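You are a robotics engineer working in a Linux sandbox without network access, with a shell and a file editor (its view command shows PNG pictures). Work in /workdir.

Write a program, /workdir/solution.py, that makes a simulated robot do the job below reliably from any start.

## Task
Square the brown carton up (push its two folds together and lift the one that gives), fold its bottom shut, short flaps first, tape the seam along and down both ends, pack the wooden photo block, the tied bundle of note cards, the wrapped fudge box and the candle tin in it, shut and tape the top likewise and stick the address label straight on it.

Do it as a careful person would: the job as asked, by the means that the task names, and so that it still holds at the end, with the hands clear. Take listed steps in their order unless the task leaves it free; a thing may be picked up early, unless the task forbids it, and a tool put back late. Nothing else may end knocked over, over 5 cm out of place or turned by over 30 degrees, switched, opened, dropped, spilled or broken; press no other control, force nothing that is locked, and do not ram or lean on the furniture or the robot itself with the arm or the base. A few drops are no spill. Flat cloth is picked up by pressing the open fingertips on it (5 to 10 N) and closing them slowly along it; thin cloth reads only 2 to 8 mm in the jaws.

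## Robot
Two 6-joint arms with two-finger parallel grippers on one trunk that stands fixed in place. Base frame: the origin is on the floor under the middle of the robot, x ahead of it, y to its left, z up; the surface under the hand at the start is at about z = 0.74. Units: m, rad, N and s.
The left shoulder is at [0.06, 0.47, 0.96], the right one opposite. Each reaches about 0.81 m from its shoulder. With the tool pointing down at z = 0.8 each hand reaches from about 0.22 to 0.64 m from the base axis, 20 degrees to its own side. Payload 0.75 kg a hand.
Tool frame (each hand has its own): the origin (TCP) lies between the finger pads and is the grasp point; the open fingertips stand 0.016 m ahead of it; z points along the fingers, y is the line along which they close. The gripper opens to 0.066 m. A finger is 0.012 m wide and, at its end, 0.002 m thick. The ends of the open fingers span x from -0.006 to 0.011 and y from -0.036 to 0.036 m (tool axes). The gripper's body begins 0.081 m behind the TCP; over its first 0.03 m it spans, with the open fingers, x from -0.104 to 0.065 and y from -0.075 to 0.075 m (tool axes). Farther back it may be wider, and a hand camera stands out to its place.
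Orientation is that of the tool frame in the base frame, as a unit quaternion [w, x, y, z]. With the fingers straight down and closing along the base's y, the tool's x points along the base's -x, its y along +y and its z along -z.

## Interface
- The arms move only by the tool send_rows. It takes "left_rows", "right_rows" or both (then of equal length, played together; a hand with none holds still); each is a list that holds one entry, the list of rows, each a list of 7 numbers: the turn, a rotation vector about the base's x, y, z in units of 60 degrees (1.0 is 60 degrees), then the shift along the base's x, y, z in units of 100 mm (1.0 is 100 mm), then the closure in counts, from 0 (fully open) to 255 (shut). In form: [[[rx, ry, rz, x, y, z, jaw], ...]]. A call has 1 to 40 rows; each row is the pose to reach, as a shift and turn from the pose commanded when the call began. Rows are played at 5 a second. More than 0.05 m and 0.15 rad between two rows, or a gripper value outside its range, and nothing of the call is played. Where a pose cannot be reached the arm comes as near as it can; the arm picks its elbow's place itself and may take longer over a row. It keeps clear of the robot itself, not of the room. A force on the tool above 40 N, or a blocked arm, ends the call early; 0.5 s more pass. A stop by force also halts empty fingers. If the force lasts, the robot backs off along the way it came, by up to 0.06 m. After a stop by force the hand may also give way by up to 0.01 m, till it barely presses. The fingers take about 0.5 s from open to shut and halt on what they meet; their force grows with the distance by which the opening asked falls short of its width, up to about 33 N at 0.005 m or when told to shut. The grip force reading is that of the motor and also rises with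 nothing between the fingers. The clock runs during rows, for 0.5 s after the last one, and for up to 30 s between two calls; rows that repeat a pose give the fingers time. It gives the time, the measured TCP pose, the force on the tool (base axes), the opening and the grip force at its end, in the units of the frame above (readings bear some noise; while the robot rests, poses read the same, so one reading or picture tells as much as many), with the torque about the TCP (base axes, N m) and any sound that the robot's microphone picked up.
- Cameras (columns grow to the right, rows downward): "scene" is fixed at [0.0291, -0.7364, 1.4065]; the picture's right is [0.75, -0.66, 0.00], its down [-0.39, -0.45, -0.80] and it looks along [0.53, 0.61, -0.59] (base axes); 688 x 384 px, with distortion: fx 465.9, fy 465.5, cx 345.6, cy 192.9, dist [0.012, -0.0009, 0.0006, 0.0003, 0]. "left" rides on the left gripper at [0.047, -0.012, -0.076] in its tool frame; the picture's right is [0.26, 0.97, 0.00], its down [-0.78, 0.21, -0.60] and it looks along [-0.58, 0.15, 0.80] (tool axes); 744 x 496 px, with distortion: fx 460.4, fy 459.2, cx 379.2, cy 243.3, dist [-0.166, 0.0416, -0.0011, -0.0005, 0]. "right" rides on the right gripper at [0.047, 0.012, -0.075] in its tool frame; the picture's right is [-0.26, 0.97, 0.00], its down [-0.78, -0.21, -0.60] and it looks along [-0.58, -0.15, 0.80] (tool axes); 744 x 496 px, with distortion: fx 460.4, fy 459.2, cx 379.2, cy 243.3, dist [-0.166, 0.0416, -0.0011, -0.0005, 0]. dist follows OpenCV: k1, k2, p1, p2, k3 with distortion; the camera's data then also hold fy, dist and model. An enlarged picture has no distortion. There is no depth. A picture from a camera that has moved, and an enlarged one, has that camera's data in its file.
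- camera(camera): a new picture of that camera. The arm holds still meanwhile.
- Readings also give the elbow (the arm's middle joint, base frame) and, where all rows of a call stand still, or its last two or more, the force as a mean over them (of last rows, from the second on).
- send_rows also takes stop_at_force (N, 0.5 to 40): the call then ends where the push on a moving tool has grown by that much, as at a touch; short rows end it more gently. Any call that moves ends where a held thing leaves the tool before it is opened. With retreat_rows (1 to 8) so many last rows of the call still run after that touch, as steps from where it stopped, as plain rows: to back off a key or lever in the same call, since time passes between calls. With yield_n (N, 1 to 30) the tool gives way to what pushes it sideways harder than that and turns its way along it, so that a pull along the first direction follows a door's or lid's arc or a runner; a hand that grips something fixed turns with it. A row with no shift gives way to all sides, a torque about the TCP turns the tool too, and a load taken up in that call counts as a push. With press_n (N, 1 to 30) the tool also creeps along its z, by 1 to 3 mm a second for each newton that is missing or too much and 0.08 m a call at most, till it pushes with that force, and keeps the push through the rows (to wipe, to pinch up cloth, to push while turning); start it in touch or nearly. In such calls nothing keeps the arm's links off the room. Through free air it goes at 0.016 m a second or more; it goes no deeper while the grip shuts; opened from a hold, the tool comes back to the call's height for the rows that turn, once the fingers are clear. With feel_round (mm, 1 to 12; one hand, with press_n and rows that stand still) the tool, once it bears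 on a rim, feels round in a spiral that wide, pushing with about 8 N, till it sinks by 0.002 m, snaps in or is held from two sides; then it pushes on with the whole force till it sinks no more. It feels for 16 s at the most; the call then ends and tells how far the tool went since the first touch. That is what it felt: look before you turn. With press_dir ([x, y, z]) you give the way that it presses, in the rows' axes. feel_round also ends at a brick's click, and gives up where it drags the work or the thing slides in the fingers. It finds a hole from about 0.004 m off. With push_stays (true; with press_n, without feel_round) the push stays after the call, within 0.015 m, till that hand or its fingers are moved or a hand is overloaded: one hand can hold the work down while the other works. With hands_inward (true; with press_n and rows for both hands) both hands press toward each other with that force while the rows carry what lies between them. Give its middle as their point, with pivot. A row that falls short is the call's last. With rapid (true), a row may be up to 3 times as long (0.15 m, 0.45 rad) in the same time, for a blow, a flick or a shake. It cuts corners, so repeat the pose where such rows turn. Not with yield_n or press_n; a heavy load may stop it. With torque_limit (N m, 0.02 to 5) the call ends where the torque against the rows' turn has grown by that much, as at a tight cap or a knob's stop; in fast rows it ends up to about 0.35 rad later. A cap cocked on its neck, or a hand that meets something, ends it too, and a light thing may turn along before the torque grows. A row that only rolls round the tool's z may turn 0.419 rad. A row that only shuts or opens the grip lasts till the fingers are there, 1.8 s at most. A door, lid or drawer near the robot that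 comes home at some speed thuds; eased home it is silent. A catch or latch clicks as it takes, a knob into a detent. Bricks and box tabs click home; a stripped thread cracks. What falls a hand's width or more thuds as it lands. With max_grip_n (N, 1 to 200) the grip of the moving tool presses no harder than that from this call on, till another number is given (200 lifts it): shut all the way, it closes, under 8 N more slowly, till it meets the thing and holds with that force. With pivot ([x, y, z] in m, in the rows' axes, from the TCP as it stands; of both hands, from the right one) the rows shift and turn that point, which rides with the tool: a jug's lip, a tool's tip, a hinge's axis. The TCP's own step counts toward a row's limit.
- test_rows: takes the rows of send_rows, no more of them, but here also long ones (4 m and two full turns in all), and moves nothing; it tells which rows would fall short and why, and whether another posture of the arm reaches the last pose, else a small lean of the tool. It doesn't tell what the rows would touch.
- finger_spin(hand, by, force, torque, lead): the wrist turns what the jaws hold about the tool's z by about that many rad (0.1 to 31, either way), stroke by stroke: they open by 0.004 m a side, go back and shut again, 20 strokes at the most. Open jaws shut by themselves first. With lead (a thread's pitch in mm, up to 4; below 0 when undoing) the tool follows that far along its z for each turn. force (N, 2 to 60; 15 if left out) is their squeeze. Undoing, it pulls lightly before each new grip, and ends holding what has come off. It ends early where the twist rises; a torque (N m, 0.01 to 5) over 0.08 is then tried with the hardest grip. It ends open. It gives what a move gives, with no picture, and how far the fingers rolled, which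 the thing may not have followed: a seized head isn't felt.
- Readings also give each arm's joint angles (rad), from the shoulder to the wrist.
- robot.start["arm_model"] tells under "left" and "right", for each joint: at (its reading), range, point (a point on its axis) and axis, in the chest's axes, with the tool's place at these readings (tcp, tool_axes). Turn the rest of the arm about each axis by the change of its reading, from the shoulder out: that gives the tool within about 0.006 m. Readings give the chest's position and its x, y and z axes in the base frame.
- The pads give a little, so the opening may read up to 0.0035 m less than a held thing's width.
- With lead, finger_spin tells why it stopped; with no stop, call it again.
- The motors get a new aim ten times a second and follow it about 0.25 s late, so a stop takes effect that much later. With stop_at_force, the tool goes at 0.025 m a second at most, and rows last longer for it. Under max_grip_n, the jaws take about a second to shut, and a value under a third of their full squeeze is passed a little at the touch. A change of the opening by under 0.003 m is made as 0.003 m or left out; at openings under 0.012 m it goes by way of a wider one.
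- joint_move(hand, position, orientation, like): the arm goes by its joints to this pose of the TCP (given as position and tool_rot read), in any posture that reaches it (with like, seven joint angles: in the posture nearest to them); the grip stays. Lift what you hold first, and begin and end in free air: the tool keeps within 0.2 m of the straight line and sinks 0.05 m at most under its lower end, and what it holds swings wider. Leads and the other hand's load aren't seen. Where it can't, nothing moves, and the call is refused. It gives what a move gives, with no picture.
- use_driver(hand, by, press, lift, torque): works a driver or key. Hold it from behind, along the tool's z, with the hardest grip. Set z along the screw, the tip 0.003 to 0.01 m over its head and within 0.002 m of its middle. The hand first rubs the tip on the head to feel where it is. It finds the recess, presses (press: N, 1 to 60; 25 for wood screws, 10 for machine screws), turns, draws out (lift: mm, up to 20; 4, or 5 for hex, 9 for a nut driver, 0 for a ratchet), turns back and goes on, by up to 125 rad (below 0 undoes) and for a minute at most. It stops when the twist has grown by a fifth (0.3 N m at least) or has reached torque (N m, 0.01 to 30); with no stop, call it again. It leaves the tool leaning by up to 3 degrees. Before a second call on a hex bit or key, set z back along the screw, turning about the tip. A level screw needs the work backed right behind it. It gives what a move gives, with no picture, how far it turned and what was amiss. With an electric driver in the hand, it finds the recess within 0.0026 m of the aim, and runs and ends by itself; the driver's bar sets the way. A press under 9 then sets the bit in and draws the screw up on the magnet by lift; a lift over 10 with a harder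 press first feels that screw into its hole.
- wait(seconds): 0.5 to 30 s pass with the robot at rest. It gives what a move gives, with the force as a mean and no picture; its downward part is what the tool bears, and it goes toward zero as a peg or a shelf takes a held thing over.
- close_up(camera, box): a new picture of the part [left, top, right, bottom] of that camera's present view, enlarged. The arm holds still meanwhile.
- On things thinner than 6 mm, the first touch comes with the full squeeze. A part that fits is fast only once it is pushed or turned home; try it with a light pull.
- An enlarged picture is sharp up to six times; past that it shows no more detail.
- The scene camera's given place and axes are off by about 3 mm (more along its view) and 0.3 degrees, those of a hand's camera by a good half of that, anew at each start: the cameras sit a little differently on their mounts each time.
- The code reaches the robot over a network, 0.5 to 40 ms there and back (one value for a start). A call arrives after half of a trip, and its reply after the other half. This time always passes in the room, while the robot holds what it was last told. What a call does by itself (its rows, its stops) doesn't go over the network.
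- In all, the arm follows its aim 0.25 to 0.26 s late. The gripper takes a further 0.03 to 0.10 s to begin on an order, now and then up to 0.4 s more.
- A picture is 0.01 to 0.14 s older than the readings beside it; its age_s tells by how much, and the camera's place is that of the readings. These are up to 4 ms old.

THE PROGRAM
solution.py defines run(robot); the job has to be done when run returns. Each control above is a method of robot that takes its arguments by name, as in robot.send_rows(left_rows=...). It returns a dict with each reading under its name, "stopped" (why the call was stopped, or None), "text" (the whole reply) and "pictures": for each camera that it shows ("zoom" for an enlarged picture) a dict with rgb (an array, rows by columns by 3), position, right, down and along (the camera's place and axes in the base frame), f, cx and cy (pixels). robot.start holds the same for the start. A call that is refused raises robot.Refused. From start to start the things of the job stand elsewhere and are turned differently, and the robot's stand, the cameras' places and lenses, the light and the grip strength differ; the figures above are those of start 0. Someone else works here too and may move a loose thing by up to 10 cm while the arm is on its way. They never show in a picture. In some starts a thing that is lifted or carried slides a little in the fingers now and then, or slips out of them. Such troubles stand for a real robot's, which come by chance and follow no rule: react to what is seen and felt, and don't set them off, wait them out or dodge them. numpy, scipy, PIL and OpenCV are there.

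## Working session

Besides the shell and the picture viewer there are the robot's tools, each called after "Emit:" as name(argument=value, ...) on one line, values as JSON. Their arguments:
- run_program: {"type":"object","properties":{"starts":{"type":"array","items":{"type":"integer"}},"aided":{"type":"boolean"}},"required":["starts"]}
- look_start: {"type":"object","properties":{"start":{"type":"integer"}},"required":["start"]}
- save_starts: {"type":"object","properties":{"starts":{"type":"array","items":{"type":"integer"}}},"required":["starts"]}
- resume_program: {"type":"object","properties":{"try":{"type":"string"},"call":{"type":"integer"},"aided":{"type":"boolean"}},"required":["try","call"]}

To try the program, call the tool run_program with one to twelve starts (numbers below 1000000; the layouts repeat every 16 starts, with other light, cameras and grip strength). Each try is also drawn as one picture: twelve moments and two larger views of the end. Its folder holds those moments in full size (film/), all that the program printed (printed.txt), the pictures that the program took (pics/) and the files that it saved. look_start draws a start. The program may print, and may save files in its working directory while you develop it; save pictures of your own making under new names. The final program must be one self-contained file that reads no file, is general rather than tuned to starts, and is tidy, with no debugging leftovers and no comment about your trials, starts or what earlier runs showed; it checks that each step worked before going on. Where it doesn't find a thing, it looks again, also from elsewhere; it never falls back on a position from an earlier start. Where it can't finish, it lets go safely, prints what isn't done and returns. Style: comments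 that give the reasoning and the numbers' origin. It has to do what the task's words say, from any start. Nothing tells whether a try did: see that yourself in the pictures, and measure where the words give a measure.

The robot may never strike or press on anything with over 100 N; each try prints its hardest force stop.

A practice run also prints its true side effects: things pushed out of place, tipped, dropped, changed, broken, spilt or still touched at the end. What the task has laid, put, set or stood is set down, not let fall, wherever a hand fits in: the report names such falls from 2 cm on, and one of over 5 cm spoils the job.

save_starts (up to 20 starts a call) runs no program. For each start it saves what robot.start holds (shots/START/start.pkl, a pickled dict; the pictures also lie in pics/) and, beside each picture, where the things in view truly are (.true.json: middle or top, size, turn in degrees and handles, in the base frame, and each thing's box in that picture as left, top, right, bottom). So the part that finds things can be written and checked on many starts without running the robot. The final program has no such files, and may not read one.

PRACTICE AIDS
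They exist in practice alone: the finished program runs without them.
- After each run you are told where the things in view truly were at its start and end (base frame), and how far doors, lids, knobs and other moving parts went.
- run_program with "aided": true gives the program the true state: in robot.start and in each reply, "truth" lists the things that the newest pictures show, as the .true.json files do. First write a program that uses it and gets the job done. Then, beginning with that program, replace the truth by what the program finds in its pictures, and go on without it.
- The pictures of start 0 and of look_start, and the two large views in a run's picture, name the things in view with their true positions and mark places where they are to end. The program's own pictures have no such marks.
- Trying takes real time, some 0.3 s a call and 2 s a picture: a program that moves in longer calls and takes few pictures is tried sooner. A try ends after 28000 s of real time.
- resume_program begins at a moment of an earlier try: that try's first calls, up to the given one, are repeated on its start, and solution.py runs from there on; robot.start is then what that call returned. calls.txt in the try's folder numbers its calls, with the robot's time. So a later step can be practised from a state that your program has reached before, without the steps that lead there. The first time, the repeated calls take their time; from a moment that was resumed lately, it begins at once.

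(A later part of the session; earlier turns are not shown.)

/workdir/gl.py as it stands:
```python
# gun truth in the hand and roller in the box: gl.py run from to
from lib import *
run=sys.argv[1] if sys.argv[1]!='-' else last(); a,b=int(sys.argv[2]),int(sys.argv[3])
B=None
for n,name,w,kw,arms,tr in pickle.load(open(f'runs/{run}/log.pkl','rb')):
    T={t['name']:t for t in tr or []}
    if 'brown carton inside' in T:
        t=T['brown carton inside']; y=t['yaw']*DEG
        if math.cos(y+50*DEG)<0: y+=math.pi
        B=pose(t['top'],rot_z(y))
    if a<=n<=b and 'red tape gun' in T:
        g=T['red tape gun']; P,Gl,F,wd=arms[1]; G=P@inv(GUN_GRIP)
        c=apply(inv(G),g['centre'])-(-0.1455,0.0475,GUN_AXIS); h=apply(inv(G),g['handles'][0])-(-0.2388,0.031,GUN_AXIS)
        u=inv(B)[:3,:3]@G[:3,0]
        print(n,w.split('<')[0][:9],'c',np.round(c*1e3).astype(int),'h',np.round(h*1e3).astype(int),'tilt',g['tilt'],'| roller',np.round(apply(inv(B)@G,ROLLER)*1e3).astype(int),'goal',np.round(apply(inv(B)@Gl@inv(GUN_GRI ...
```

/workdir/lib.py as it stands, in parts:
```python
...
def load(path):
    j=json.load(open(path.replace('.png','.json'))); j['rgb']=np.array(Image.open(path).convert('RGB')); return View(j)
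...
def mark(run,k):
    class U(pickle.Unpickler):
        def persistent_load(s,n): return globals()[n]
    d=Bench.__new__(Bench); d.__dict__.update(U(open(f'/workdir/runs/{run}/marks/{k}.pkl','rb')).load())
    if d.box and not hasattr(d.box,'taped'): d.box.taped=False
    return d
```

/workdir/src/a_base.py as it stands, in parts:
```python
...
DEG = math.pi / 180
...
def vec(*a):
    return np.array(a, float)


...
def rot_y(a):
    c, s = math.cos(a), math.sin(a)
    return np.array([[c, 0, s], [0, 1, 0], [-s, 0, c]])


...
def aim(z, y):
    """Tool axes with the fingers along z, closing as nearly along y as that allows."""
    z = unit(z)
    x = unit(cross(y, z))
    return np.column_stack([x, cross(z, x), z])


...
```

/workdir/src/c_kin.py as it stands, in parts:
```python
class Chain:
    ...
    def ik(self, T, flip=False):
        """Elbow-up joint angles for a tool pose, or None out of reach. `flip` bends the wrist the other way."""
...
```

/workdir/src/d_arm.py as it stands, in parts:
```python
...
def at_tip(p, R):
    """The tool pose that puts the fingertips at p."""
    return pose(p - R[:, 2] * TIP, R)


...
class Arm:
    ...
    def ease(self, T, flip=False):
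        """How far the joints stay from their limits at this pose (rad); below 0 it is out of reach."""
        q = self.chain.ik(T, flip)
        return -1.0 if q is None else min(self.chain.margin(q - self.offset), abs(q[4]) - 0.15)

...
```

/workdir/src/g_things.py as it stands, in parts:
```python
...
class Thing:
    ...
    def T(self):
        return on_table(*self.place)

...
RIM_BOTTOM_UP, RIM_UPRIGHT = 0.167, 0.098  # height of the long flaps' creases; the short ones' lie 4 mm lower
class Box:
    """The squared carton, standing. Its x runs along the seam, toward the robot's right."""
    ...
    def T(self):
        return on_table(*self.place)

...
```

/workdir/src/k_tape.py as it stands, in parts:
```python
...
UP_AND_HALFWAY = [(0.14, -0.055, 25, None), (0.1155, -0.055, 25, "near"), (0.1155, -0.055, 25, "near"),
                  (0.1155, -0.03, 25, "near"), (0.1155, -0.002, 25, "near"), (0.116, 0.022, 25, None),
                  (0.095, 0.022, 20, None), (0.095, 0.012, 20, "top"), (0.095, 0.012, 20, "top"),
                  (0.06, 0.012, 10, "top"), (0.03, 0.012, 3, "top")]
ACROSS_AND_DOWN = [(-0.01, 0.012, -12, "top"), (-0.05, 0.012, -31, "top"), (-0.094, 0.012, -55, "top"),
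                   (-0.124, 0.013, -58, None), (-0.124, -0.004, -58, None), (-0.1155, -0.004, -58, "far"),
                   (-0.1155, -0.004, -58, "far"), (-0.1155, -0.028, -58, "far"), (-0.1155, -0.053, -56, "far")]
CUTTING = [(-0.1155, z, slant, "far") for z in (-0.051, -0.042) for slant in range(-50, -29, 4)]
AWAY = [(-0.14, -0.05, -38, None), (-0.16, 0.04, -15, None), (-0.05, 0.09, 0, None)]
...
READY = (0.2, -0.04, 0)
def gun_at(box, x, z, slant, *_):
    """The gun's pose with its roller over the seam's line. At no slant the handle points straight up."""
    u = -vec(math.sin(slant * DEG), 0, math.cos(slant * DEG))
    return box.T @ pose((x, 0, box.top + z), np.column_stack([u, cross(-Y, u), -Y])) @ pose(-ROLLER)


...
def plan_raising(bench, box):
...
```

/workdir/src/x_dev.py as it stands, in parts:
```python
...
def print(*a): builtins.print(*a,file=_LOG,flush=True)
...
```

```bash
cd /workdir; cat runs/083_start44/out.txt | cut -c1-220 | head -80; python gl.py 083_start44 0 400 | head -120
```

```text
[248]   saw tape gun [ 0.647 -0.636  5.461] sup 0.93 col 2.61 err [3.  1.9] 0.5 @confirm<take_gun<main
[255]   right holds tape gun w=0.0235
[257] spy held [  0.37   -0.078 -49.   ] bb=52 fb=52 lb=88 lw=88 rb=88
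[262] spy raised [  0.37   -0.078 -49.   ] bb=52 fb=52 lb=88 lw=88 rb=88
[267]   saw box [ 0.375 -0.075] [-49.  88.  89.  91.  53.  54.] sup 0.93 err [4.6 3.1] 0.5 | bb=52 fb=52 lb=88 lw=88 rb=88 @find<see_box<lay_tape
270 (0.14, -0.055, 25, None) {None: np.float64(0.0), 'near': 0.0, 'top': 0.0, 'far': 0.0}
[271] spy  [  0.371  -0.08  -49.   ] bb=90 fb=90 lb=90 lw=88 rb=90
272 (0.1155, -0.055, 25, 'near') {None: np.float64(0.0), 'near': np.float64(6.9), 'top': 0.0, 'far': 0.0}
[273] spy  [  0.371  -0.08  -49.   ] bb=90 fb=90 lb=90 lw=88 rb=90
274 (0.1155, -0.055, 25, 'near') {None: np.float64(0.0), 'near': np.float64(13.3), 'top': 0.0, 'far': 0.0}
[275] spy  [  0.371  -0.08  -49.   ] bb=90 fb=90 lb=90 lw=88 rb=90
276 (0.1155, -0.03, 25, 'near') {None: np.float64(0.0), 'near': np.float64(19.9), 'top': 0.0, 'far': 0.0}
[277] spy  [  0.371  -0.08  -49.   ] bb=90 fb=90 lb=90 lw=88 rb=90
[278] ! ['heard: rip'] @ roll_tape<roll
278 (0.1155, -0.002, 25, 'near') {None: np.float64(0.0), 'near': np.float64(20.0), 'top': 0.0, 'far': 0.0}
[279] spy  [  0.371  -0.08  -49.   ] bb=90 fb=90 lb=90 lw=88 rb=90
280 (0.116, 0.022, 25, None) {None: np.float64(0.0), 'near': np.float64(20.0), 'top': 0.0, 'far': 0.0}
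[281] spy  [  0.371  -0.08  -49.   ] bb=90 fb=90 lb=90 lw=88 rb=90
282 (0.095, 0.022, 20, None) {None: np.float64(0.0), 'near': np.float64(20.0), 'top': 0.0, 'far': 0.0}
[283] spy  [  0.371  -0.08  -49.   ] bb=90 fb=90 lb=90 lw=88 rb=90
284 (0.095, 0.012, 20, 'top') {None: np.float64(0.0), 'near': np.float64(20.0), 'top': np.float64(-2.7), 'far': 0.0}
[285] spy  [  0.371  -0.08  -49.   ] bb=90 fb=90 lb=90 lw=88 rb=90
286 (0.095, 0.012, 20, 'top') {None: np.float64(0.0), 'near': np.float64(20.0), 'top': np.float64(-2.6), 'far': 0.0}
[287] spy  [  0.37  -0.08 -49.  ] bb=90 fb=90 lb=90 lw=88 rb=90
288 (0.06, 0.012, 10, 'top') {None: np.float64(0.0), 'near': np.float64(20.0), 'top': np.float64(-4.0), 'far': 0.0}
[289] spy  [  0.37  -0.08 -49.  ] bb=90 fb=90 lb=90 lw=88 rb=90
290 (0.03, 0.012, 3, 'top') {None: np.float64(0.0), 'near': np.float64(20.0), 'top': np.float64(-5.0), 'far': 0.0}
[291] spy  [  0.37  -0.08 -49.  ] bb=90 fb=90 lb=90 lw=88 rb=90
297 (-0.01, 0.012, -12, 'top') {None: np.float64(0.0), 'near': np.float64(20.0), 'top': np.float64(-6.0), 'far': 0.0}
[298] spy  [  0.368  -0.083 -49.   ] bb=90 bt=-2 fb=90 lb=90 lw=88 rb=90
299 (-0.05, 0.012, -31, 'top') {None: np.float64(0.0), 'near': np.float64(20.0), 'top': np.float64(-5.3), 'far': 0.0}
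[300] spy  [  0.368  -0.083 -49.   ] bb=90 bt=-2 fb=90 lb=90 lw=88 rb=90
301 (-0.094, 0.012, -55, 'top') {None: np.float64(0.0), 'near': np.float64(20.0), 'top': np.float64(-0.2), 'far': 0.0}
[302] spy  [  0.368  -0.083 -49.   ] bb=90 bt=-2 fb=90 lb=90 lw=88 rb=90
303 (-0.124, 0.013, -58, None) {None: np.float64(0.0), 'near': np.float64(20.0), 'top': np.float64(-0.2), 'far': 0.0}
[304] spy  [  0.368  -0.083 -49.   ] bb=90 bt=-2 fb=90 lb=90 lw=88 rb=90
305 (-0.124, -0.004, -58, None) {None: np.float64(0.0), 'near': np.float64(20.0), 'top': np.float64(-0.2), 'far': 0.0}
[306] spy  [  0.368  -0.083 -49.   ] bb=90 bt=-2 fb=90 lb=90 lw=88 rb=90
307 (-0.1155, -0.004, -58, 'far') {None: np.float64(0.0), 'near': np.float64(20.0), 'top': np.float64(-0.2), 'far': np.float64(6.5)}
[308] spy  [  0.37   -0.084 -48.   ] bb=90 bt=-2 fb=90 lb=90 lw=88 rb=90
309 (-0.1155, -0.004, -58, 'far') {None: np.float64(0.0), 'near': np.float64(20.0), 'top': np.float64(-0.2), 'far': np.float64(12.9)}
[310] spy  [  0.37   -0.085 -48.   ] bb=90 bt=-2 fb=90 lb=90 lw=88 rb=90
311 (-0.1155, -0.028, -58, 'far') {None: np.float64(0.0), 'near': np.float64(20.0), 'top': np.float64(-0.2), 'far': np.float64(18.3)}
[312] spy  [  0.37   -0.085 -48.   ] bb=90 bt=-2 fb=90 lb=90 lw=88 rb=90
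313 (-0.1155, -0.053, -56, 'far') {None: np.float64(0.0), 'near': np.float64(20.0), 'top': np.float64(-0.2), 'far': np.float64(20.0)}
[314] spy  [  0.37   -0.085 -48.   ] bb=90 bt=-2 fb=90 lb=90 lw=88 rb=90
316 (-0.1155, -0.051, -50, 'far') {None: np.float64(0.0), 'near': np.float64(20.0), 'top': np.float64(-0.2), 'far': np.float64(20.0)}
[317] spy  [  0.37   -0.085 -48.   ] bb=90 bt=-2 fb=90 lb=90 lw=88 rb=90
319 (-0.1155, -0.051, -46, 'far') {None: np.float64(0.0), 'near': np.float64(20.0), 'top': np.float64(-0.2), 'far': np.float64(20.0)}
[320] spy  [  0.371  -0.085 -48.   ] bb=90 bt=-2 fb=90 lb=90 lw=88 rb=90
322 (-0.1155, -0.051, -42, 'far') {None: np.float64(0.0), 'near': np.float64(20.0), 'top': np.float64(-0.2), 'far': np.float64(20.0)}
[323] spy  [  0.371  -0.086 -48.   ] bb=90 bt=-2 fb=90 lb=90 lw=88 rb=90
325 (-0.1155, -0.051, -38, 'far') {None: np.float64(0.0), 'near': np.float64(20.0), 'top': np.float64(-0.2), 'far': np.float64(20.0)}
[326] spy  [  0.371  -0.086 -48.   ] bb=90 bt=-2 fb=90 lb=90 lw=88 rb=90
328 (-0.1155, -0.051, -34, 'far') {None: np.float64(0.0), 'near': np.float64(20.0), 'top': np.float64(-0.2), 'far': np.float64(20.0)}
[329] spy  [  0.371  -0.086 -48.   ] bb=90 bt=-2 fb=90 lb=90 lw=88 rb=90
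331 (-0.1155, -0.051, -30, 'far') {None: np.float64(0.0), 'near': np.float64(20.0), 'top': np.float64(-0.2), 'far': np.float64(20.0)}
[332] spy  [  0.371  -0.086 -48.   ] bb=90 bt=-2 fb=90 lb=90 lw=88 rb=90
334 (-0.1155, -0.042, -50, 'far') {None: np.float64(0.0), 'near': np.float64(20.0), 'top': np.float64(-0.2), 'far': np.float64(20.0)}
[335] spy  [  0.371  -0.086 -48.   ] bb=90 bt=-2 fb=90 lb=90 lw=88 rb=90
337 (-0.1155, -0.042, -46, 'far') {None: np.float64(0.0), 'near': np.float64(20.0), 'top': np.float64(-0.2), 'far': np.float64(20.0)}
[338] spy  [  0.371  -0.086 -48.   ] bb=90 bt=-2 fb=90 lb=90 lw=88 rb=90
340 (-0.1155, -0.042, -42, 'far') {None: np.float64(0.0), 'near': np.float64(20.0), 'top': np.float64(-0.2), 'far': np.float64(20.0)}
[341] spy  [  0.371  -0.086 -48.   ] bb=90 bt=-2 fb=90 lb=90 lw=88 rb=90
343 (-0.1155, -0.042, -38, 'far') {None: np.float64(0.0), 'near': np.float64(20.0), 'top': np.float64(-0.2), 'far': np.float64(20.0)}
[344] spy  [  0.371  -0.086 -48.   ] bb=90 bt=-2 fb=90 lb=90 lw=88 rb=90
346 (-0.1155, -0.042, -34, 'far') {None: np.float64(0.0), 'near': np.float64(20.0), 'top': np.float64(-0.2), 'far': np.float64(20.0)}
[347] spy  [  0.371  -0.086 -48.   ] bb=90 bt=-2 fb=90 lb=90 lw=88 rb=90
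349 (-0.1155, -0.042, -30, 'far') {None: np.float64(0.0), 'near': np.float64(20.0), 'top': np.float64(-0.2), 'far': np.float64(20.0)}
[350] spy  [  0.371  -0.086 -48.   ] bb=90 bt=-2 fb=90 lb=90 lw=88 rb=90
352 (-0.14, -0.05, -38, None) {None: np.float64(0.0), 'near': np.float64(20.0), 'top': np.float64(-0.2), 'far': np.float64(20.0)}
[353] spy  [  0.371  -0.086 -48.   ] bb=90 bt=-2 fb=90 lb=90 lw=88 rb=90
[354] ! ['heard: snap'] @ roll_tape<roll
354 (-0.16, 0.04, -15, None) {None: np.float64(0.0), 'near': np.float64(20.0), 'top': np.float64(-0.2), 'far': np.float64(20.0)}
[355] spy  [  0.371  -0.086 -48.   ] bb=90 bt=-2 fb=90 lb=90 lw=88 rb=90
360 (-0.05, 0.09, 0, None) {None: np.float64(0.0), 'near': np.float64(20.0), 'top': np.float64(-0.2), 'far': np.float64(20.0)}
[361] spy  [  0.372  -0.083 -48.   ] bb=90 fb=90 lb=90 lw=88 rb=90
[376]   saw box [ 0.378 -0.082] [-47.  88.  90.  90.  90.  90.] sup 0.76 err [6.  0.8] 1.0 | bb=90 fb=90 lb=90 lw=88 rb=90 @find<see_box<check_tape
END
246 view c [   6  221 -209] h [ 159  281 -148] tilt 0 | roller [ 147 -204   20] goal [ 543 -165  242] sl 51 box [370 -78] -49
247 view c [-186   33 -186] h [-161   41 -120] tilt 0 | roller [ 543 -166  241] goal [ 543 -165  242] sl -160 box [370 -78] -49
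248 view c [-186   33 -186] h [-161   41 -120] tilt 0 | roller [ 543 -166  241] goal [ 543 -165  242] sl -160 box [370 -78] -49
251 take_gun c [ -1  13 -63] h [ -2  13 -67] tilt 0 | roller [ 599 -156  -57] goal [ 602 -156  -55] sl -90 box [370 -78] -49
252 settle c [  1  13 -62] h [  0  13 -67] tilt 0 | roller [ 600 -159  -59] goal [ 602 -156  -55] sl -89 box [370 -78] -49
253 settle c [ -3  16 -65] h [ -4  15 -69] tilt 0 | roller [ 603 -157  -55] goal [ 602 -156  -55] sl -90 box [370 -78] -49
254 take_gun c [-3  0  4] h [-3 -1  0] tilt 0 | roller [ 603 -157 -126] goal [ 602 -156 -125] sl -89 box [370 -78] -49
255 take_gun c [-4 -2  4] h [-5 -2  2] tilt 5 | roller [ 603 -155 -124] goal [ 602 -156 -125] sl -90 box [370 -78] -49
256 hold c [-4 -2  4] h [-5 -2  2] tilt 5 | roller [ 603 -155 -124] goal [ 602 -156 -125] sl -90 box [370 -78] -49
257 spy c [-4 -2  4] h [-5 -2  2] tilt 5 | roller [ 603 -155 -124] goal [ 602 -156 -125] sl -90 box [370 -78] -49
258 move_gun c [0 5 4] h [0 7 4] tilt 6 | roller [ 401 -116 -121] goal [ 397 -118 -125] sl 92 box [370 -78] -49
259 move_gun c [5 8 0] h [4 9 1] tilt 64 | roller [ 320 -245 -141] goal [ 321 -245 -141] sl 24 box [370 -78] -49
260 move_gun c [6 1 4] h [ 7  0 10] tilt 94 | roller [201   6 -35] goal [203   7 -32] sl 1 box [370 -78] -49
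261 main c [6 1 4] h [ 7  0 10] tilt 94 | roller [201   6 -35] goal [203   7 -32] sl 1 box [370 -78] -49
262 spy c [6 1 4] h [ 7  0 10] tilt 94 | roller [201   6 -35] goal [203   7 -32] sl 1 box [370 -78] -49
263 view c [7 0 3] h [ 6  1 10] tilt 94 | roller [202   7 -34] goal [203   7 -32] sl 0 box [370 -78] -49
264 view c [7 1 3] h [ 6  1 11] tilt 94 | roller [202   8 -33] goal [203   7 -32] sl 0 box [370 -78] -49
265 view c [7 1 3] h [ 6  1 11] tilt 94 | roller [202   8 -33] goal [203   7 -32] sl 0 box [370 -78] -49
266 view c [6 1 4] h [ 7  1 10] tilt 94 | roller [203   8 -33] goal [203   7 -32] sl 0 box [370 -78] -49
267 view c [6 1 4] h [ 7  1 10] tilt 94 | roller [203   8 -33] goal [203   7 -32] sl 0 box [370 -78] -49
268 lay_tape c [6 1 3] h [ 6  0 10] tilt 94 | roller [203   9 -33] goal [203   7 -32] sl 0 box [370 -78] -49
269 lay_tape c [6 0 4] h [ 5  0 10] tilt 94 | roller [201   9 -33] goal [201   7 -32] sl 0 box [371 -80] -49
270 roll_tape c [6 0 4] h [ 6  0 11] tilt 94 | roller [137   7 -50] goal [138   7 -47] sl 25 box [371 -80] -49
271 spy c [6 0 4] h [ 6  0 11] tilt 94 | roller [137   7 -50] goal [138   7 -47] sl 25 box [371 -80] -49
272 roll_tape c [5 4 3] h [ 7 -6 10] tilt 94 | roller [105   6 -48] goal [114   7 -47] sl 27 box [371 -80] -49
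273 spy c [5 4 3] h [ 7 -6 10] tilt 94 | roller [105   6 -48] goal [114   7 -47] sl 27 box [371 -80] -49
274 roll_tape c [4 7 4] h [ 8 -8 10] tilt 94 | roller [ 99   6 -48] goal [107   7 -47] sl 27 box [371 -80] -49
275 spy c [4 7 4] h [ 8 -8 10] tilt 94 | roller [ 99   6 -48] goal [107   7 -47] sl 27 box [371 -80] -49
276 roll_tape c [5 8 3] h [ 9 -9 10] tilt 93 | roller [ 92   6 -24] goal [101   7 -22] sl 27 box [371 -80] -49
277 spy c [5 8 3] h [ 9 -9 10] tilt 93 | roller [ 92   6 -24] goal [101   7 -22] sl 27 box [371 -80] -49
278 roll_tape c [3 9 3] h [ 10 -10  10] tilt 94 | roller [87  5  2] goal [94  7  6] sl 26 box [371 -80] -49
279 spy c [3 9 3] h [ 10 -10  10] tilt 94 | roller [87  5  2] goal [94  7  6] sl 26 box [371 -80] -49
280 roll_tape c [10  2  3] h [11 -2 10] tilt 93 | roller [113   6  25] goal [114   7  30] sl 25 box [371 -80] -49
281 spy c [10  2  3] h [11 -2 10] tilt 93 | roller [113   6  25] goal [114   7  30] sl 25 box [371 -80] -49
282 roll_tape c [11  1  4] h [11 -1 10] tilt 94 | roller [94  6 26] goal [93  7 30] sl 20 box [371 -80] -49
283 spy c [11  1  4] h [11 -1 10] tilt 94 | roller [94  6 26] goal [93  7 30] sl 20 box [371 -80] -49
284 roll_tape c [11  0  5] h [11  0  8] tilt 93 | roller [99 12 23] goal [93  7 20] sl 20 box [371 -80] -49
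285 spy c [11  0  5] h [11  0  8] tilt 93 | roller [99 12 23] goal [93  7 20] sl 20 box [371 -80] -49
286 roll_tape c [11 -1  3] h [10  1  9] tilt 93 | roller [101   9  22] goal [94  8 22] sl 19 box [370 -80] -49
287 spy c [11 -1  3] h [10  1  9] tilt 93 | roller [101   9  22] goal [94  8 22] sl 19 box [370 -80] -49
288 roll_tape c [11  0  4] h [10  1  8] tilt 93 | roller [63  8 24] goal [59  7 22] sl 10 box [370 -80] -49
289 spy c [11  0  4] h [10  1  8] tilt 93 | roller [63  8 24] goal [59  7 22] sl 10 box [370 -80] -49
290 roll_tape c [11  0  4] h [10  2  8] tilt 93 | roller [34  7 25] goal [29  7 24] sl 3 box [370 -80] -49
291 spy c [11  0  4] h [10  2  8] tilt 93 | roller [34  7 25] goal [29  7 24] sl 3 box [370 -80] -49
292 roll c [11  0  4] h [10  2  8] tilt 93 | roller [34  7 25] goal [29  7 24] sl 3 box [370 -80] -49
293 lay_tape c [11  0  3] h [10  2  7] tilt 93 | roller [33  6 25] goal [28  6 24] sl 3 box [371 -80] -49
294 lay_tape c [11  1  4] h [10  2  7] tilt 93 | roller [32  6 25] goal [28  6 24] sl 3 box [371 -80] -49
295 lay_tape c [10  1  4] h [10  2  7] tilt 93 | roller [32  6 25] goal [28  6 24] sl 3 box [371 -80] -49
296 lay_tape c [11  0  4] h [10  2  8] tilt 93 | roller [31 10 25] goal [28 11 24] sl 3 box [368 -83] -49
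297 roll_tape c [11  1  5] h [11  2  5] tilt 91 | roller [-8 14 26] goal [-12  10  25] sl -12 box [368 -83] -49
298 spy c [11  1  5] h [11  2  5] tilt 91 | roller [-8 14 26] goal [-12  10  25] sl -12 box [368 -83] -49
299 roll_tape c [11  2  4] h [11  1  3] tilt 90 | roller [-49  11  25] goal [-52  10  26] sl -31 box [368 -83] -49
300 spy c [11  2  4] h [11  1  3] tilt 90 | roller [-49  11  25] goal [-52  10  26] sl -31 box [368 -83] -49
301 roll_tape c [11  4  4] h [11 -1  2] tilt 90 | roller [-96   9  19] goal [-96  10  25] sl -54 box [368 -83] -49
302 spy c [11  4  4] h [11 -1  2] tilt 90 | roller [-96   9  19] goal [-96  10  25] sl -54 box [368 -83] -49
303 roll_tape c [12  2  3] h [12  1  2] tilt 90 | roller [-126   10   18] goal [-126    9   21] sl -58 box [368 -83] -49
304 spy c [12  2  3] h [12  1  2] tilt 90 | roller [-126   10   18] goal [-126    9   21] sl -58 box [368 -83] -49
305 roll_tape c [12  2  3] h [12  1  2] tilt 90 | roller [-125    9    2] goal [-126    9    4] sl -58 box [368 -83] -49
306 spy c [12  2  3] h [12  1  2] tilt 90 | roller [-125    9    2] goal [-126    9    4] sl -58 box [368 -83] -49
307 roll_tape c [14 -2  4] h [12  4  2] tilt 90 | roller [-111   13    2] goal [-119   11    4] sl -59 box [370 -84] -48
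308 spy c [14 -2  4] h [12  4  2] tilt 90 | roller [-111   13    2] goal [-119   11    4] sl -59 box [370 -84] -48
309 roll_tape c [15 -4  4] h [14  6  2] tilt 90 | roller [-105   13    3] goal [-113   11    4] sl -59 box [370 -85] -48
310 spy c [15 -4  4] h [14  6  2] tilt 90 | roller [-105   13    3] goal [-113   11    4] sl -59 box [370 -85] -48
311 roll_tape c [16 -6  4] h [14  8  2] tilt 90 | roller [-100   13  -17] goal [-107   11  -20] sl -59 box [370 -85] -48
312 spy c [16 -6  4] h [14  8  2] tilt 90 | roller [-100   13  -17] goal [-107   11  -20] sl -59 box [370 -85] -48
313 roll_tape c [16 -8  4] h [15 11  2] tilt 90 | roller [-93  12 -44] goal [-102   11  -45] sl -57 box [370 -85] -48
314 spy c [16 -8  4] h [15 11  2] tilt 90 | roller [-93  12 -44] goal [-102   11  -45] sl -57 box [370 -85] -48
315 roll c [17 -8  3] h [15 11  3] tilt 90 | roller [-93  12 -44] goal [-102   11  -45] sl -57 box [370 -85] -48
316 roll_tape c [17 -8  4] h [15 10  3] tilt 90 | roller [-94  12 -41] goal [-100   11  -43] sl -52 box [370 -85] -48
317 spy c [17 -8  4] h [15 10  3] tilt 90 | roller [-94  12 -41] goal [-100   11  -43] sl -52 box [370 -85] -48
318 roll c [17 -8  4] h [15 10  3] tilt 90 | roller [-94  12 -41] goal [-100   11  -43] sl -52 box [370 -85] -48
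319 roll_tape c [16 -8  4] h [14 11  2] tilt 91 | roller [-96  11 -39] goal [-101   10  -43] sl -48 box [371 -85] -48
320 spy c [16 -8  4] h [14 11  2] tilt 91 | roller [-96  11 -39] goal [-101   10  -43] sl -48 box [371 -85] -48
321 roll c [16 -8  4] h [14 11  2] tilt 91 | roller [-96  11 -39] goal [-101   10  -43] sl -48 box [371 -85] -48
322 roll_tape c [16 -9  5] h [14 10  3] tilt 90 | roller [-98  12 -38] goal [-101   11  -43] sl -44 box [371 -86] -48
323 spy c [16 -9  5] h [14 10  3] tilt 90 | roller [-98  12 -38] goal [-101   11  -43] sl -44 box [371 -86] -48
324 roll c [16 -9  5] h [14 10  3] tilt 90 | roller [-98  12 -38] goal [-101   11  -43] sl -44 box [371 -86] -48
325 roll_tape c [16 -9  5] h [14 11  2] tilt 90 | roller [-100   12  -36] goal [-101   11  -43] sl -40 box [371 -86] -48
326 spy c [16 -9  5] h [14 11  2] tilt 90 | roller [-100   12  -36] goal [-101   11  -43] sl -40 box [371 -86] -48
327 roll c [16 -9  5] h [14 11  2] tilt 90 | roller [-100   12  -36] goal [-101   11  -43] sl -40 box [371 -86] -48
328 roll_tape c [15 -9  6] h [14 11  2] tilt 90 | roller [-100   12  -34] goal [-101   11  -43] sl -36 box [371 -86] -48
329 spy c [15 -9  6] h [14 11  2] tilt 90 | roller [-100   12  -34] goal [-101   11  -43] sl -36 box [371 -86] -48
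330 roll c [15 -9  6] h [14 11  2] tilt 90 | roller [-100   12  -34] goal [-101   11  -43] sl -36 box [371 -86] -48
331 roll_tape c [16 -9  6] h [14 11  3] tilt 91 | roller [-101   14  -32] goal [-101   11  -43] sl -32 box [371 -86] -48
332 spy c [16 -9  6] h [14 11  3] tilt 91 | roller [-101   14  -32] goal [-101   11  -43] sl -32 box [371 -86] -48
333 roll c [16 -9  6] h [14 11  3] tilt 91 | roller [-101   14  -32] goal [-101   11  -43] sl -32 box [371 -86] -48
334 roll_tape c [16 -9  5] h [15 11  3] tilt 90 | roller [-90  16 -29] goal [-101   11  -34] sl -52 box [371 -86] -48
335 spy c [16 -9  5] h [15 11  3] tilt 90 | roller [-90  16 -29] goal [-101   11  -34] sl -52 box [371 -86] -48
336 roll c [16 -9  5] h [15 11  3] tilt 90 | roller [-90  16 -29] goal [-101   11  -34] sl -52 box [371 -86] -48
337 roll_tape c [17 -9  5] h [15 11  2] tilt 90 | roller [-92  13 -31] goal [-101   11  -34] sl -48 box [371 -86] -48
338 spy c [17 -9  5] h [15 11  2] tilt 90 | roller [-92  13 -31] goal [-101   11  -34] sl -48 box [371 -86] -48
339 roll c [17 -9  5] h [15 11  2] tilt 90 | roller [-92  13 -31] goal [-101   11  -34] sl -48 box [371 -86] -48
340 roll_tape c [17 -9  4] h [14 11  3] tilt 90 | roller [-93  12 -30] goal [-101   11  -34] sl -44 box [371 -86] -48
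341 spy c [17 -9  4] h [14 11  3] tilt 90 | roller [-93  12 -30] goal [-101   11  -34] sl -44 box [371 -86] -48
342 roll c [16 -8  4] h [14 11  3] tilt 90 | roller [-93  12 -30] goal [-101   11  -34] sl -44 box [371 -86] -48
343 roll_tape c [16 -9  5] h [14 11  3] tilt 91 | roller [-95  13 -30] goal [-101   11  -34] sl -40 box [371 -86] -48
344 spy c [16 -9  5] h [14 11  3] tilt 91 | roller [-95  13 -30] goal [-101   11  -34] sl -40 box [371 -86] -48
345 roll c [16 -9  5] h [14 11  3] tilt 91 | roller [-95  13 -30] goal [-101   11  -34] sl -40 box [371 -86] -48
346 roll_tape c [15 -9  4] h [14 11  3] tilt 91 | roller [-95  13 -29] goal [-101   11  -34] sl -36 box [371 -86] -48
347 spy c [15 -9  4] h [14 11  3] tilt 91 | roller [-95  13 -29] goal [-101   11  -34] sl -36 box [371 -86] -48
348 roll c [15 -9  4] h [14 11  3] tilt 91 | roller [-95  13 -29] goal [-101   11  -34] sl -36 box [371 -86] -48
349 roll_tape c [16 -9  6] h [14 11  4] tilt 91 | roller [-96  14 -27] goal [-101   11  -34] sl -32 box [371 -86] -48
350 spy c [16 -9  6] h [14 11  4] tilt 91 | roller [-96  14 -27] goal [-101   11  -34] sl -32 box [371 -86] -48
351 roll c [16 -8  5] h [14 11  4] tilt 91 | roller [-96  14 -27] goal [-101   11  -34] sl -32 box [371 -86] -48
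352 roll_tape c [ 16 -10   4] h [14 11  2] tilt 90 | roller [-146   10  -44] goal [-146   11  -42] sl -38 box [371 -86] -48
353 spy c [ 16 -10   4] h [14 11  2] tilt 90 | roller [-146   10  -44] goal [-146   11  -42] sl -38 box [371 -86] -48
354 roll_tape c [17 -7  2] h [15 10  4] tilt 91 | roller [-167   11   42] goal [-166   12   48] sl -15 box [371 -86] -48
355 spy c [17 -7  2] h [15 10  4] tilt 91 | roller [-167   11   42] goal [-166   12   48] sl -15 box [371 -86] -48
356 roll c [17 -7  2] h [15 10  4] tilt 91 | roller [-167   11   42] goal [-166   12   48] sl -15 box [371 -86] -48
357 lay_tape c [16 -6  3] h [15 10  4] tilt 91 | roller [-166    8   42] goal [-164    9   48] sl -15 box [372 -83] -48
358 park c [16 -7  1] h [15  9  4] tilt 91 | roller [-166    8   44] goal [-164    9   48] sl -15 box [372 -83] -48
359 park c [16 -7  1] h [14  9  4] tilt 91 | roller [-166    8   44] goal [-164    9   48] sl -15 box [372 -83] -48
360 roll_tape c [16 -1  2] h [16  5  7] tilt 92 | roller [-54   6  92] goal [-54   8  98] sl -0 box [372 -83] -48
361 spy c [16 -1  2] h [16  5  7] tilt 92 | roller [-54   6  92] goal [-54   8  98] sl -0 box [372 -83] -48
362 roll c [16 -1  2] h [16  5  7] tilt 92 | roller [-54   6  92] goal [-54   8  98] sl -0 box [372 -83] -48
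363 return_gu c [15 -1  4] h [15  1  9] tilt 92 | roller [197   4 -36] goal [198   5 -32] sl 0 box [372 -83] -48
364 move_gun c [14  8 -1] h [14  9  4] tilt 69 | roller [ 310 -241 -132] goal [ 306 -243 -133] sl 22 box [372 -83] -48
365 move_gun c [8 8 7] h [7 7 0] tilt 9 | roller [ 370 -128 -132] goal [ 371 -126 -132] sl 79 box [372 -83] -48
366 move_gun c [ 4 -1  4] h [ 4 -2  2] tilt 6 | roller [ 592 -163 -124] goal [ 594 -165 -125] sl -90 box [372 -83] -48
367 release c [ 4 -5  3] h [ 3 -4  0] tilt 0 | roller [ 595 -164 -125] goal [ 594 -165 -125] sl -90 box [372 -83] -48
```

```bash
cd /workdir && sed -n '/mark 7/,$p' runs/082_start44/out.txt | cut -c1-220 | head -40
```

```text
== mark 7 call 244 t 566
[248]   saw tape gun [ 0.648 -0.637  5.117] sup 0.94 col 2.61 @confirm<take_gun<tape_once
[255]   right holds tape gun w=0.0235
[263]   saw box [ 0.374 -0.075] [-48.  88.  88.  91.  53.  55.] sup 0.91 |  @find<see_box<lay_tape
[286] ! ['heard: rip'] @ roll_tape<lay_tape
[296] ! ['heard: snap'] @ roll_tape<lay_tape
[316]   saw box [ 0.383 -0.085] [-46.  88.  90.  90.  90.  90.] sup 0.72 |  @find<see_box<check_tape
[321] RETRY: the tape isn't on the seam
[324]   saw tape gun [ 0.657 -0.646  5.073] sup 0.93 col 2.61 @confirm<take_gun<tape_once
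[331]   right holds tape gun w=0.0245
[339]   saw box [ 0.381 -0.083] [-46.  88.  90.  90.  90.  90.] sup 0.79 |  @find<see_box<lay_tape
[346] ! ['heard: rip'] @ roll_tape<lay_tape
[369] ! ['heard: snap'] @ roll_tape<lay_tape
[370] ! ['heard: rip'] @ roll_tape<lay_tape
[371] ! ['heard: snap'] @ roll_tape<lay_tape
[389]   NOT box [ 0.369 -0.042] [-55.  88.  90.  90.  90.  90.] sup 0.16 |  @find<see_box<check_tape
[391]   NOT box [0.294 0.059] [-22.  88.  90.  90.  90.  90.] sup 0.23 |  @find<see_box<check_tape
[395]   NOT box [0.282 0.046] [-11.  88.  90.  90.  90.  90.] sup 0.20 |  @find<see_box<check_tape
[395] FAILED Failed("the box can't be made out") ['tape_seam:2186', 'attempt:1410', 'tape_once:2182', 'check_tape:2157', 'see_box:1381']
```

```bash
cd /workdir && cat > tw.py <<'E'
# widths of the right jaws and lags while taping: tw.py run…
from lib import *
for run in sys.argv[1:]:
    L=pickle.load(open(f'runs/{run}/log.pkl','rb')); out=''; prev=0
    for n,name,w,kw,arms,tr in L:
        if w.startswith('roll_tape') and name=='send_rows':
            if n-prev>25: out+=f'\n {run} [{n}]'
            prev=n; out+=f' {arms[1][3]*1e3:.0f}'
    if out: print(out[1:])
E
python tw.py $(ls runs | grep ^082); grep -h "holds tape" runs/082*/out.txt | tr -s ' ' | cut -d' ' -f6 | tr '\n' ' '; head -c 600 runs/082_start44/calls.txt; ls runs/082_start44
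```

```text
 082_start32 [229] 22 22 22 23 23 22 22 22 22 22 22 22 22 22 22 22 22 22 22 22 22 22 23 23 23 23 22 22 23 23 23 22
 082_start32 [646] 22 22 23 23 24 22 22 22 22 22 22 22 22 22 22 22 22 22 22 22 22 23 23 23 23 22
 082_start33 [266] 22 22 23 23 23 22 22 22 22 22 22 22 22 22 22 22 22 22 22 22 22 23 23 23 23 23 23 23 23 22
 082_start33 [661] 22 22 23 23 23 22 22 22 22 22 22 22 22 22 22 22 22 22 22 22 22 22 23 23 22 22
 082_start37 [237] 22 23 24 25 25 22 22 22 22 22 22 22 22 22 22 22 23 24 25 25 25 25 25 25 25 25 25 25 25 25 25 25 25 24 22
 082_start41 [242] 22 23 23 23 23 22 22 22 22 22 22 22 22 22 22 22 22 22 22 22 23 23 23 23 23 23 23 23 23 22
 082_start41 [631] 22 23 23 24 24 22 22 22 22 22 22 22 22 22 22 22 22 22 22 22 22 23 23 23 23 23 23 24 23 22
 082_start42 [268] 22 23 23 23 24 22 22 22 22 22 22 22 22 22 22 22 22 22 22 22 22 23 23 23 23 23 23 23 22 22
 082_start42 [667] 22 23 23 24 25 22 22 22 22 22 22 22 22 22 22 22 22 22 22 23 23 23 23 23 23 23 23 24 22 22
 082_start44 [266] 22 23 24 24 25 22 22 22 22 22 22 22 22 22 22 22 22 23 24 24 24 24 24 24 24 24 24 24 24 23
 082_start44 [342] 22 24 24 25 25 22 22 22 22 24 26 22 23 25 22 22 23 23 24 26 26 26 26 26 29 22 22
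w=0.023 w=0.0231 w=0.0223 w=0.0223 w=0.0231 w=0.0227 w=0.023 w=0.023 w=0.023 w=0.0235 w=0.0245 1 0.8 s joint_move
2 1.6 s joint_move
3 4.6 s send_rows
4 9.0 s send_rows
5 9.0 s camera
6 12.0 s send_rows
7 12.0 s camera
8 20.6 s send_rows
9 20.6 s camera
10 23.9 s send_rows
11 23.9 s camera
12 28.1 s send_rows
13 28.1 s camera
14 32.9 s send_rows
15 32.9 s camera
16 38.0 s send_rows
17 38.0 s camera
18 42.0 s send_rows
19 47.5 s send_rows
20 47.5 s camera
21 51.3 s send_rows
22 51.3 s camera
23 53.9 s send_rows
24 53.9 s camera
25 60.7 s send_rows
26 60.7 s camera
27 66.3 s send_rows
28 66.3 s camera
29 71.3 s send_rows
30 71.3 s camera
31 76.9 s send_rows
32 76.9 s camera
33 79.2 s sendcalls.txt
film
film.png
log.pkl
marks
out.txt
pics
printed.txt
solution.py
views
```

View /workdir/runs/083_start44/film.png

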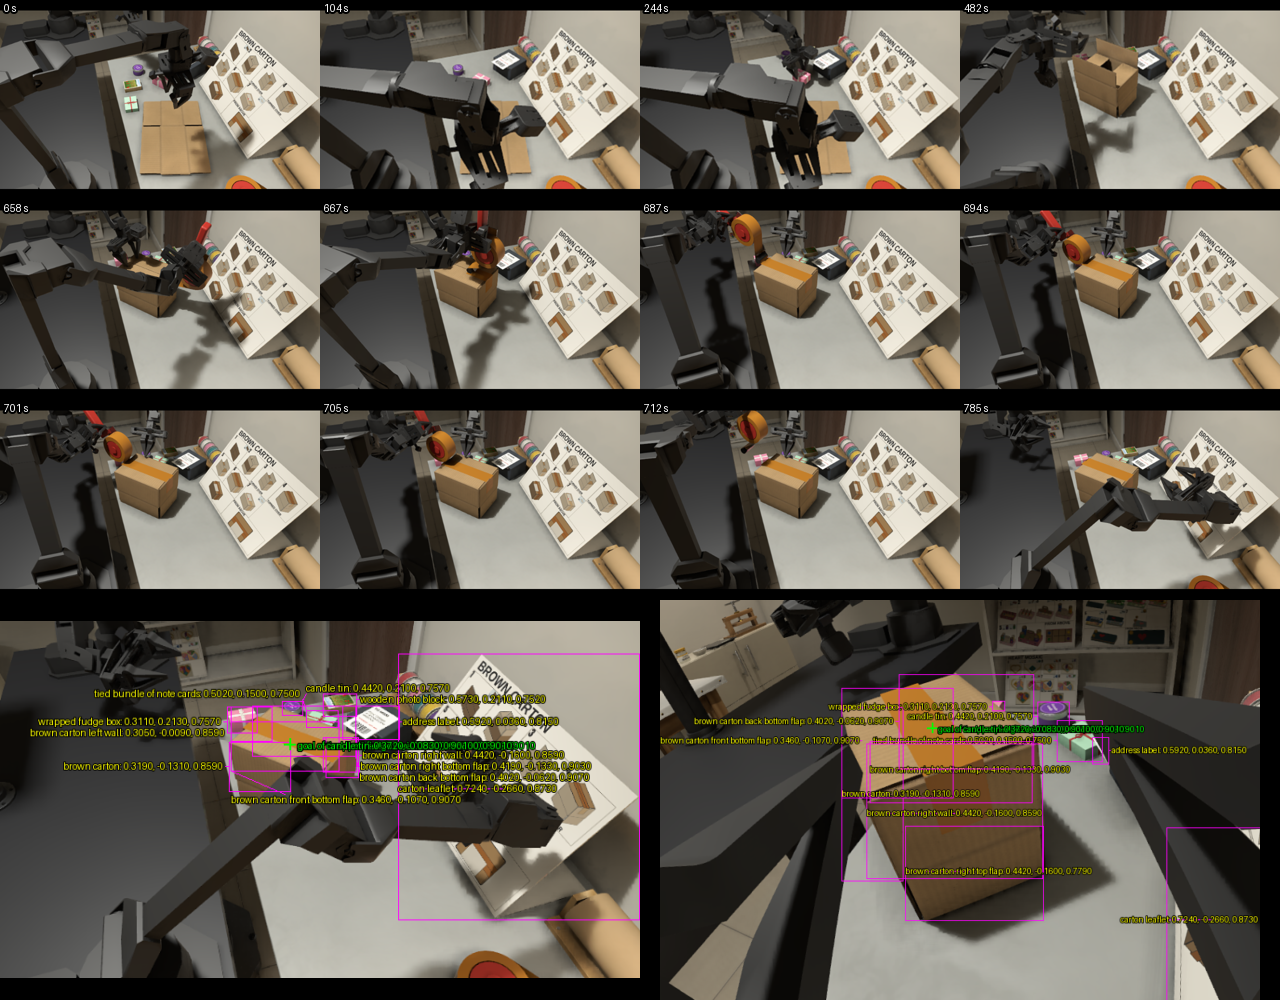

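```bash
cd /workdir && export OMP_NUM_THREADS=1 OPENBLAS_NUM_THREADS=1 && cat src/c_kin.py | head -70; cat > t3.py <<'E'
from lib import *
import lib
for run in ['082_start32','082_start33','082_start37','082_start41','082_start42','082_start44']:
    d=mark(run,7); box=d.box; print(run,np.round(d.gun.place*(1,1,1/DEG),2),np.round(box.place*(1,1,1/DEG),2))
    for lean in (-30,-20,0,20,30,40):
        G=at_tip(vec(-0.185+0.017*math.tan(lean*DEG),0.031,0.012),rot_y(-lean*DEG)@aim(-Z,-Y)); lib.GUN_GRIP=G
        out=[]
        for b in (box,Box(box.place,RIM_UPRIGHT)):
            e=[d.right.ease(gun_at(b,*s)@G,True) for s in [READY]+UP_AND_HALFWAY+ACROSS_AND_DOWN+CUTTING+AWAY]
            out.append(f'{min(e):.2f}@{np.argmin(e)}')
        try: p=plan_raising(d,box)
        except Failed: p=None
        q=d.right.chain.ik(d.gun.T@G,True)
        print('  ',lean,out,p,None if q is None else np.round(q,2))
E
python t3.py
```

```text
class Chain:
    """Kinematics of one arm. Joint signs are those of the right arm; the left one's rolls are mirrored."""

    def __init__(self, model, chest, side):
        pts = np.array(model["point"], float)
        self.shoulder = pts[1] + chest
        self.sign = vec(1, 1, 1, 1, 1, 1) if side == "right" else vec(-1, 1, 1, -1, 1, -1)
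        self.upper = np.linalg.norm(pts[3] - pts[1])
        self.fore = np.linalg.norm(pts[5] - pts[3])
        self.hand = np.linalg.norm(np.array(model["tcp"]) - pts[5])
        self.crank = math.acos((pts[3] - pts[1])[2] / self.upper) - model["at"][1]
        limits = np.delete(np.array(model["range"], float), 2, 0)
        self.low, self.high = limits[:, 0], limits[:, 1]

    def links(self, q):
        """Elbow, wrist, the tool's pose and the six joint axes."""
        R1 = rot_z(q[0])
        elbow = self.shoulder + (R1 @ rot_y(q[1] + self.crank))[:, 2] * self.upper
        R3 = R1 @ rot_y(q[1] + q[2])
        wrist = elbow + R3[:, 2] * self.fore
        R4 = R3 @ rot_z(q[3])
        R6 = R4 @ rot_y(q[4]) @ rot_z(q[5])
        axes = np.array([Z, R1[:, 1], R1[:, 1], R3[:, 2], R4[:, 1], R6[:, 2]])
        return elbow, wrist, pose(wrist + R6[:, 2] * self.hand, R6), axes

    def fk(self, q):
        return self.links(q)[2]

    def ik(self, T, flip=False):
        """Elbow-up joint angles for a tool pose, or None out of reach. `flip` bends the wrist the other way."""
        d = T[:3, 3] - T[:3, 2] * self.hand - self.shoulder
        q1, r, far = math.atan2(d[1], d[0]), math.hypot(d[0], d[1]), math.sqrt(d @ d)
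        c = (far ** 2 - self.upper ** 2 - self.fore ** 2) / (2 * self.upper * self.fore)
        if abs(c) > 1:
            return None
        bend = math.acos(c)
        q2 = math.atan2(r, d[2]) - math.atan2(self.fore * math.sin(bend), self.upper + self.fore * c) - self.crank
        q3 = bend + self.crank
        W = (rot_z(q1) @ rot_y(q2 + q3)).T @ T[:3, :3]
        q4, q5, q6 = math.atan2(W[1, 2], W[0, 2]), math.acos(max(-1, min(1, W[2, 2]))), math.atan2(W[2, 1], -W[2, 0])
        return vec(q1, q2, q3, wrap(q4 + math.pi), -q5, wrap(q6 + math.pi)) if flip else vec(q1, q2, q3, q4, q5, q6)

    def margin(self, q):
        """Smallest distance to a joint limit; a straight elbow and a straight wrist count as limits."""
        if q is None:
            return -1.0
        return min((q - self.low).min(), (self.high - q).min(), q[2] - self.crank - 0.2, abs(q[4]) - 0.15)

    def weight_torques(self, q, load=0.0, at=(0, 0, 0)):
        """Joint torques from gravity, with rough link masses for an arm of this size and a load in the hand."""
        elbow, wrist, T, axes = self.links(q)
        joints = np.array([self.shoulder, self.shoulder, elbow, wrist, wrist, wrist])
        lumps = [(0.8, 0.3 * self.shoulder + 0.7 * elbow, 2), (1.1, (elbow + wrist) / 2, 3),
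                 (1.0, apply(T, (-0.008, 0, -0.125)), 6), (load, apply(T, at), 6)]
        torque = np.zeros(6)
        for mass, p, n in lumps:
            arm = p - joints[:n]
            torque[:n] += 9.81 * mass * (axes[:n, 1] * arm[:, 0] - axes[:n, 0] * arm[:, 1])
        return torque

    def push_torques(self, q, force, at):
        """Joint torques that exert `force` at the point `at` (tool axes)."""
        elbow, wrist, T, axes = self.links(q)
        joints = np.array([self.shoulder, self.shoulder, elbow, wrist, wrist, wrist])
        return (axes * np.cross(apply(T, at) - joints, force)).sum(1)
082_start32 [ 0.63 -0.65 -4.21] [  0.36  -0.08 -48.  ]
   -30 ['0.22@2', '0.05@2'] (0.42, -0.52, 5) [-0.29  0.84  1.37  3.03 -1.45 -0.17]
   -20 ['0.42@2', '0.23@2'] (0.38, -0.57, 5) [-0.3   0.72  1.54  3.06 -1.23 -0.19]
   0 ['0.31@35', '0.47@35'] (0.38, -0.57, 10) [-0.34  0.54  1.85 -3.14 -0.75 -0.27]
   20 ['-0.11@11', '0.06@11'] (0.38, -0.48, 7.5) [-0.39  0.44  2.13 -2.72 -0.27 -0.7 ]
   30 ['-0.02@11', '-0.08@11'] None [-0.42  0.44  2.24 -1.41 -0.17 -2.04]
   40 ['-0.10@11', '-0.10@11'] None [-0.45  0.47  2.32 -0.67 -0.39 -2.81]
082_start33 [ 0.59 -0.47 -6.53] [  0.37  -0.03 -47.96]
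   -30 ['0.29@2', '0.14@2'] (0.42, -0.48, 13) [ 0.08  0.69  1.67 -3.04 -1.29  0.14]
   -20 ['0.49@2', '0.32@2'] (0.42, -0.48, 13) [ 0.1   0.59  1.82 -3.06 -1.08  0.16]
   0 ['0.33@35', '0.34@20'] (0.42, -0.48, 5) [ 0.14  0.42  2.1  -3.14 -0.63  0.25]
   20 ['-0.06@10', '0.07@11'] None [ 0.2   0.34  2.35  2.43 -0.16  1.  ]
   30 ['-1.00@15', '-0.01@11'] None [ 0.23  0.35  2.45  0.82 -0.23  2.63]
   40 ['-1.00@14', '-1.00@15'] None [ 0.27  0.41  2.53  0.51 -0.52  2.99]
082_start37 [ 0.62 -0.53  2.48] [  0.37  -0.08 -48.71]
   -30 ['0.22@2', '0.06@2'] None [-0.08  0.75  1.54  3.08 -1.37 -0.09]
   -20 ['0.42@2', '0.24@2'] (0.42, -0.48, 5) [-0.08  0.64  1.7   3.09 -1.15 -0.1 ]
   0 ['0.29@35', '0.46@35'] (0.42, -0.48, 7.5) [-0.11  0.46  2.   -3.14 -0.68 -0.15]
   20 ['-0.11@11', '0.06@11'] None [-0.14  0.37  2.27 -2.77 -0.17 -0.54]
   30 ['-0.13@11', '-0.12@11'] None [-0.16  0.38  2.38 -0.67 -0.16 -2.65]
   40 ['-0.10@11', '-0.08@11'] None [-0.18  0.43  2.46 -0.33 -0.46 -3.02]
082_start41 [ 0.6  -0.44 16.39] [  0.36  -0.   -49.45]
   -30 ['0.35@2', '0.19@2'] (0.42, -0.48, 5) [ 0.07  0.69  1.67  3.03 -1.29 -0.15]
   -20 ['0.42@20', '0.26@20'] (0.42, -0.48, 5) [ 0.06  0.59  1.82  3.05 -1.08 -0.17]
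   0 ['0.36@35', '0.25@20'] (0.42, -0.48, 10) [ 0.02  0.42  2.1  -3.14 -0.63 -0.27]
   20 ['-1.00@15', '0.01@10'] None [-0.05  0.33  2.35 -2.42 -0.17 -1.03]
   30 ['-1.00@14', '-1.00@15'] None [-0.08  0.35  2.45 -0.88 -0.24 -2.6 ]
   40 ['-1.00@14', '-1.00@14'] None [-0.13  0.41  2.53 -0.55 -0.52 -2.98]
082_start42 [ 0.64 -0.6   9.95] [  0.39  -0.06 -49.17]
   -30 ['0.32@2', '0.17@2'] (0.42, -0.48, 5) [-0.23  0.83  1.4   2.94 -1.41 -0.32]
   -20 ['0.52@2', '0.34@2'] (0.42, -0.48, 5) [-0.25  0.72  1.56  2.99 -1.19 -0.35]
   0 ['0.26@35', '0.42@35'] (0.42, -0.48, 13) [-0.32  0.55  1.85 -3.14 -0.75 -0.5 ]
   20 ['-0.12@11', '0.02@11'] None [-0.41  0.46  2.1  -2.55 -0.35 -1.12]
   30 ['-0.06@11', '-0.09@11'] None [-0.47  0.46  2.19 -1.74 -0.31 -1.97]
   40 ['-1.00@15', '-0.12@11'] None [-0.52  0.5   2.26 -1.16 -0.46 -2.59]
082_start44 [ 0.64 -0.64  5.35] [  0.38  -0.08 -48.51]
   -30 ['0.28@2', '0.11@2'] (0.42, -0.57, 5) [-0.29  0.87  1.29  2.95 -1.47 -0.32]
   -20 ['0.48@2', '0.29@2'] (0.38, -0.57, 5) [-0.31  0.75  1.46  3.   -1.25 -0.34]
   0 ['0.27@35', '0.44@35'] (0.38, -0.57, 13) [-0.37  0.57  1.77 -3.14 -0.8  -0.47]
   20 ['-0.11@11', '0.04@11'] None [-0.46  0.48  2.03 -2.63 -0.38 -1.  ]
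   30 ['-0.09@11', '-0.09@11'] None [-0.5   0.47  2.13 -1.86 -0.3  -1.8 ]
   40 ['-0.07@11', '-0.05@11'] None [-0.55  0.51  2.21 -1.19 -0.43 -2.51]
```

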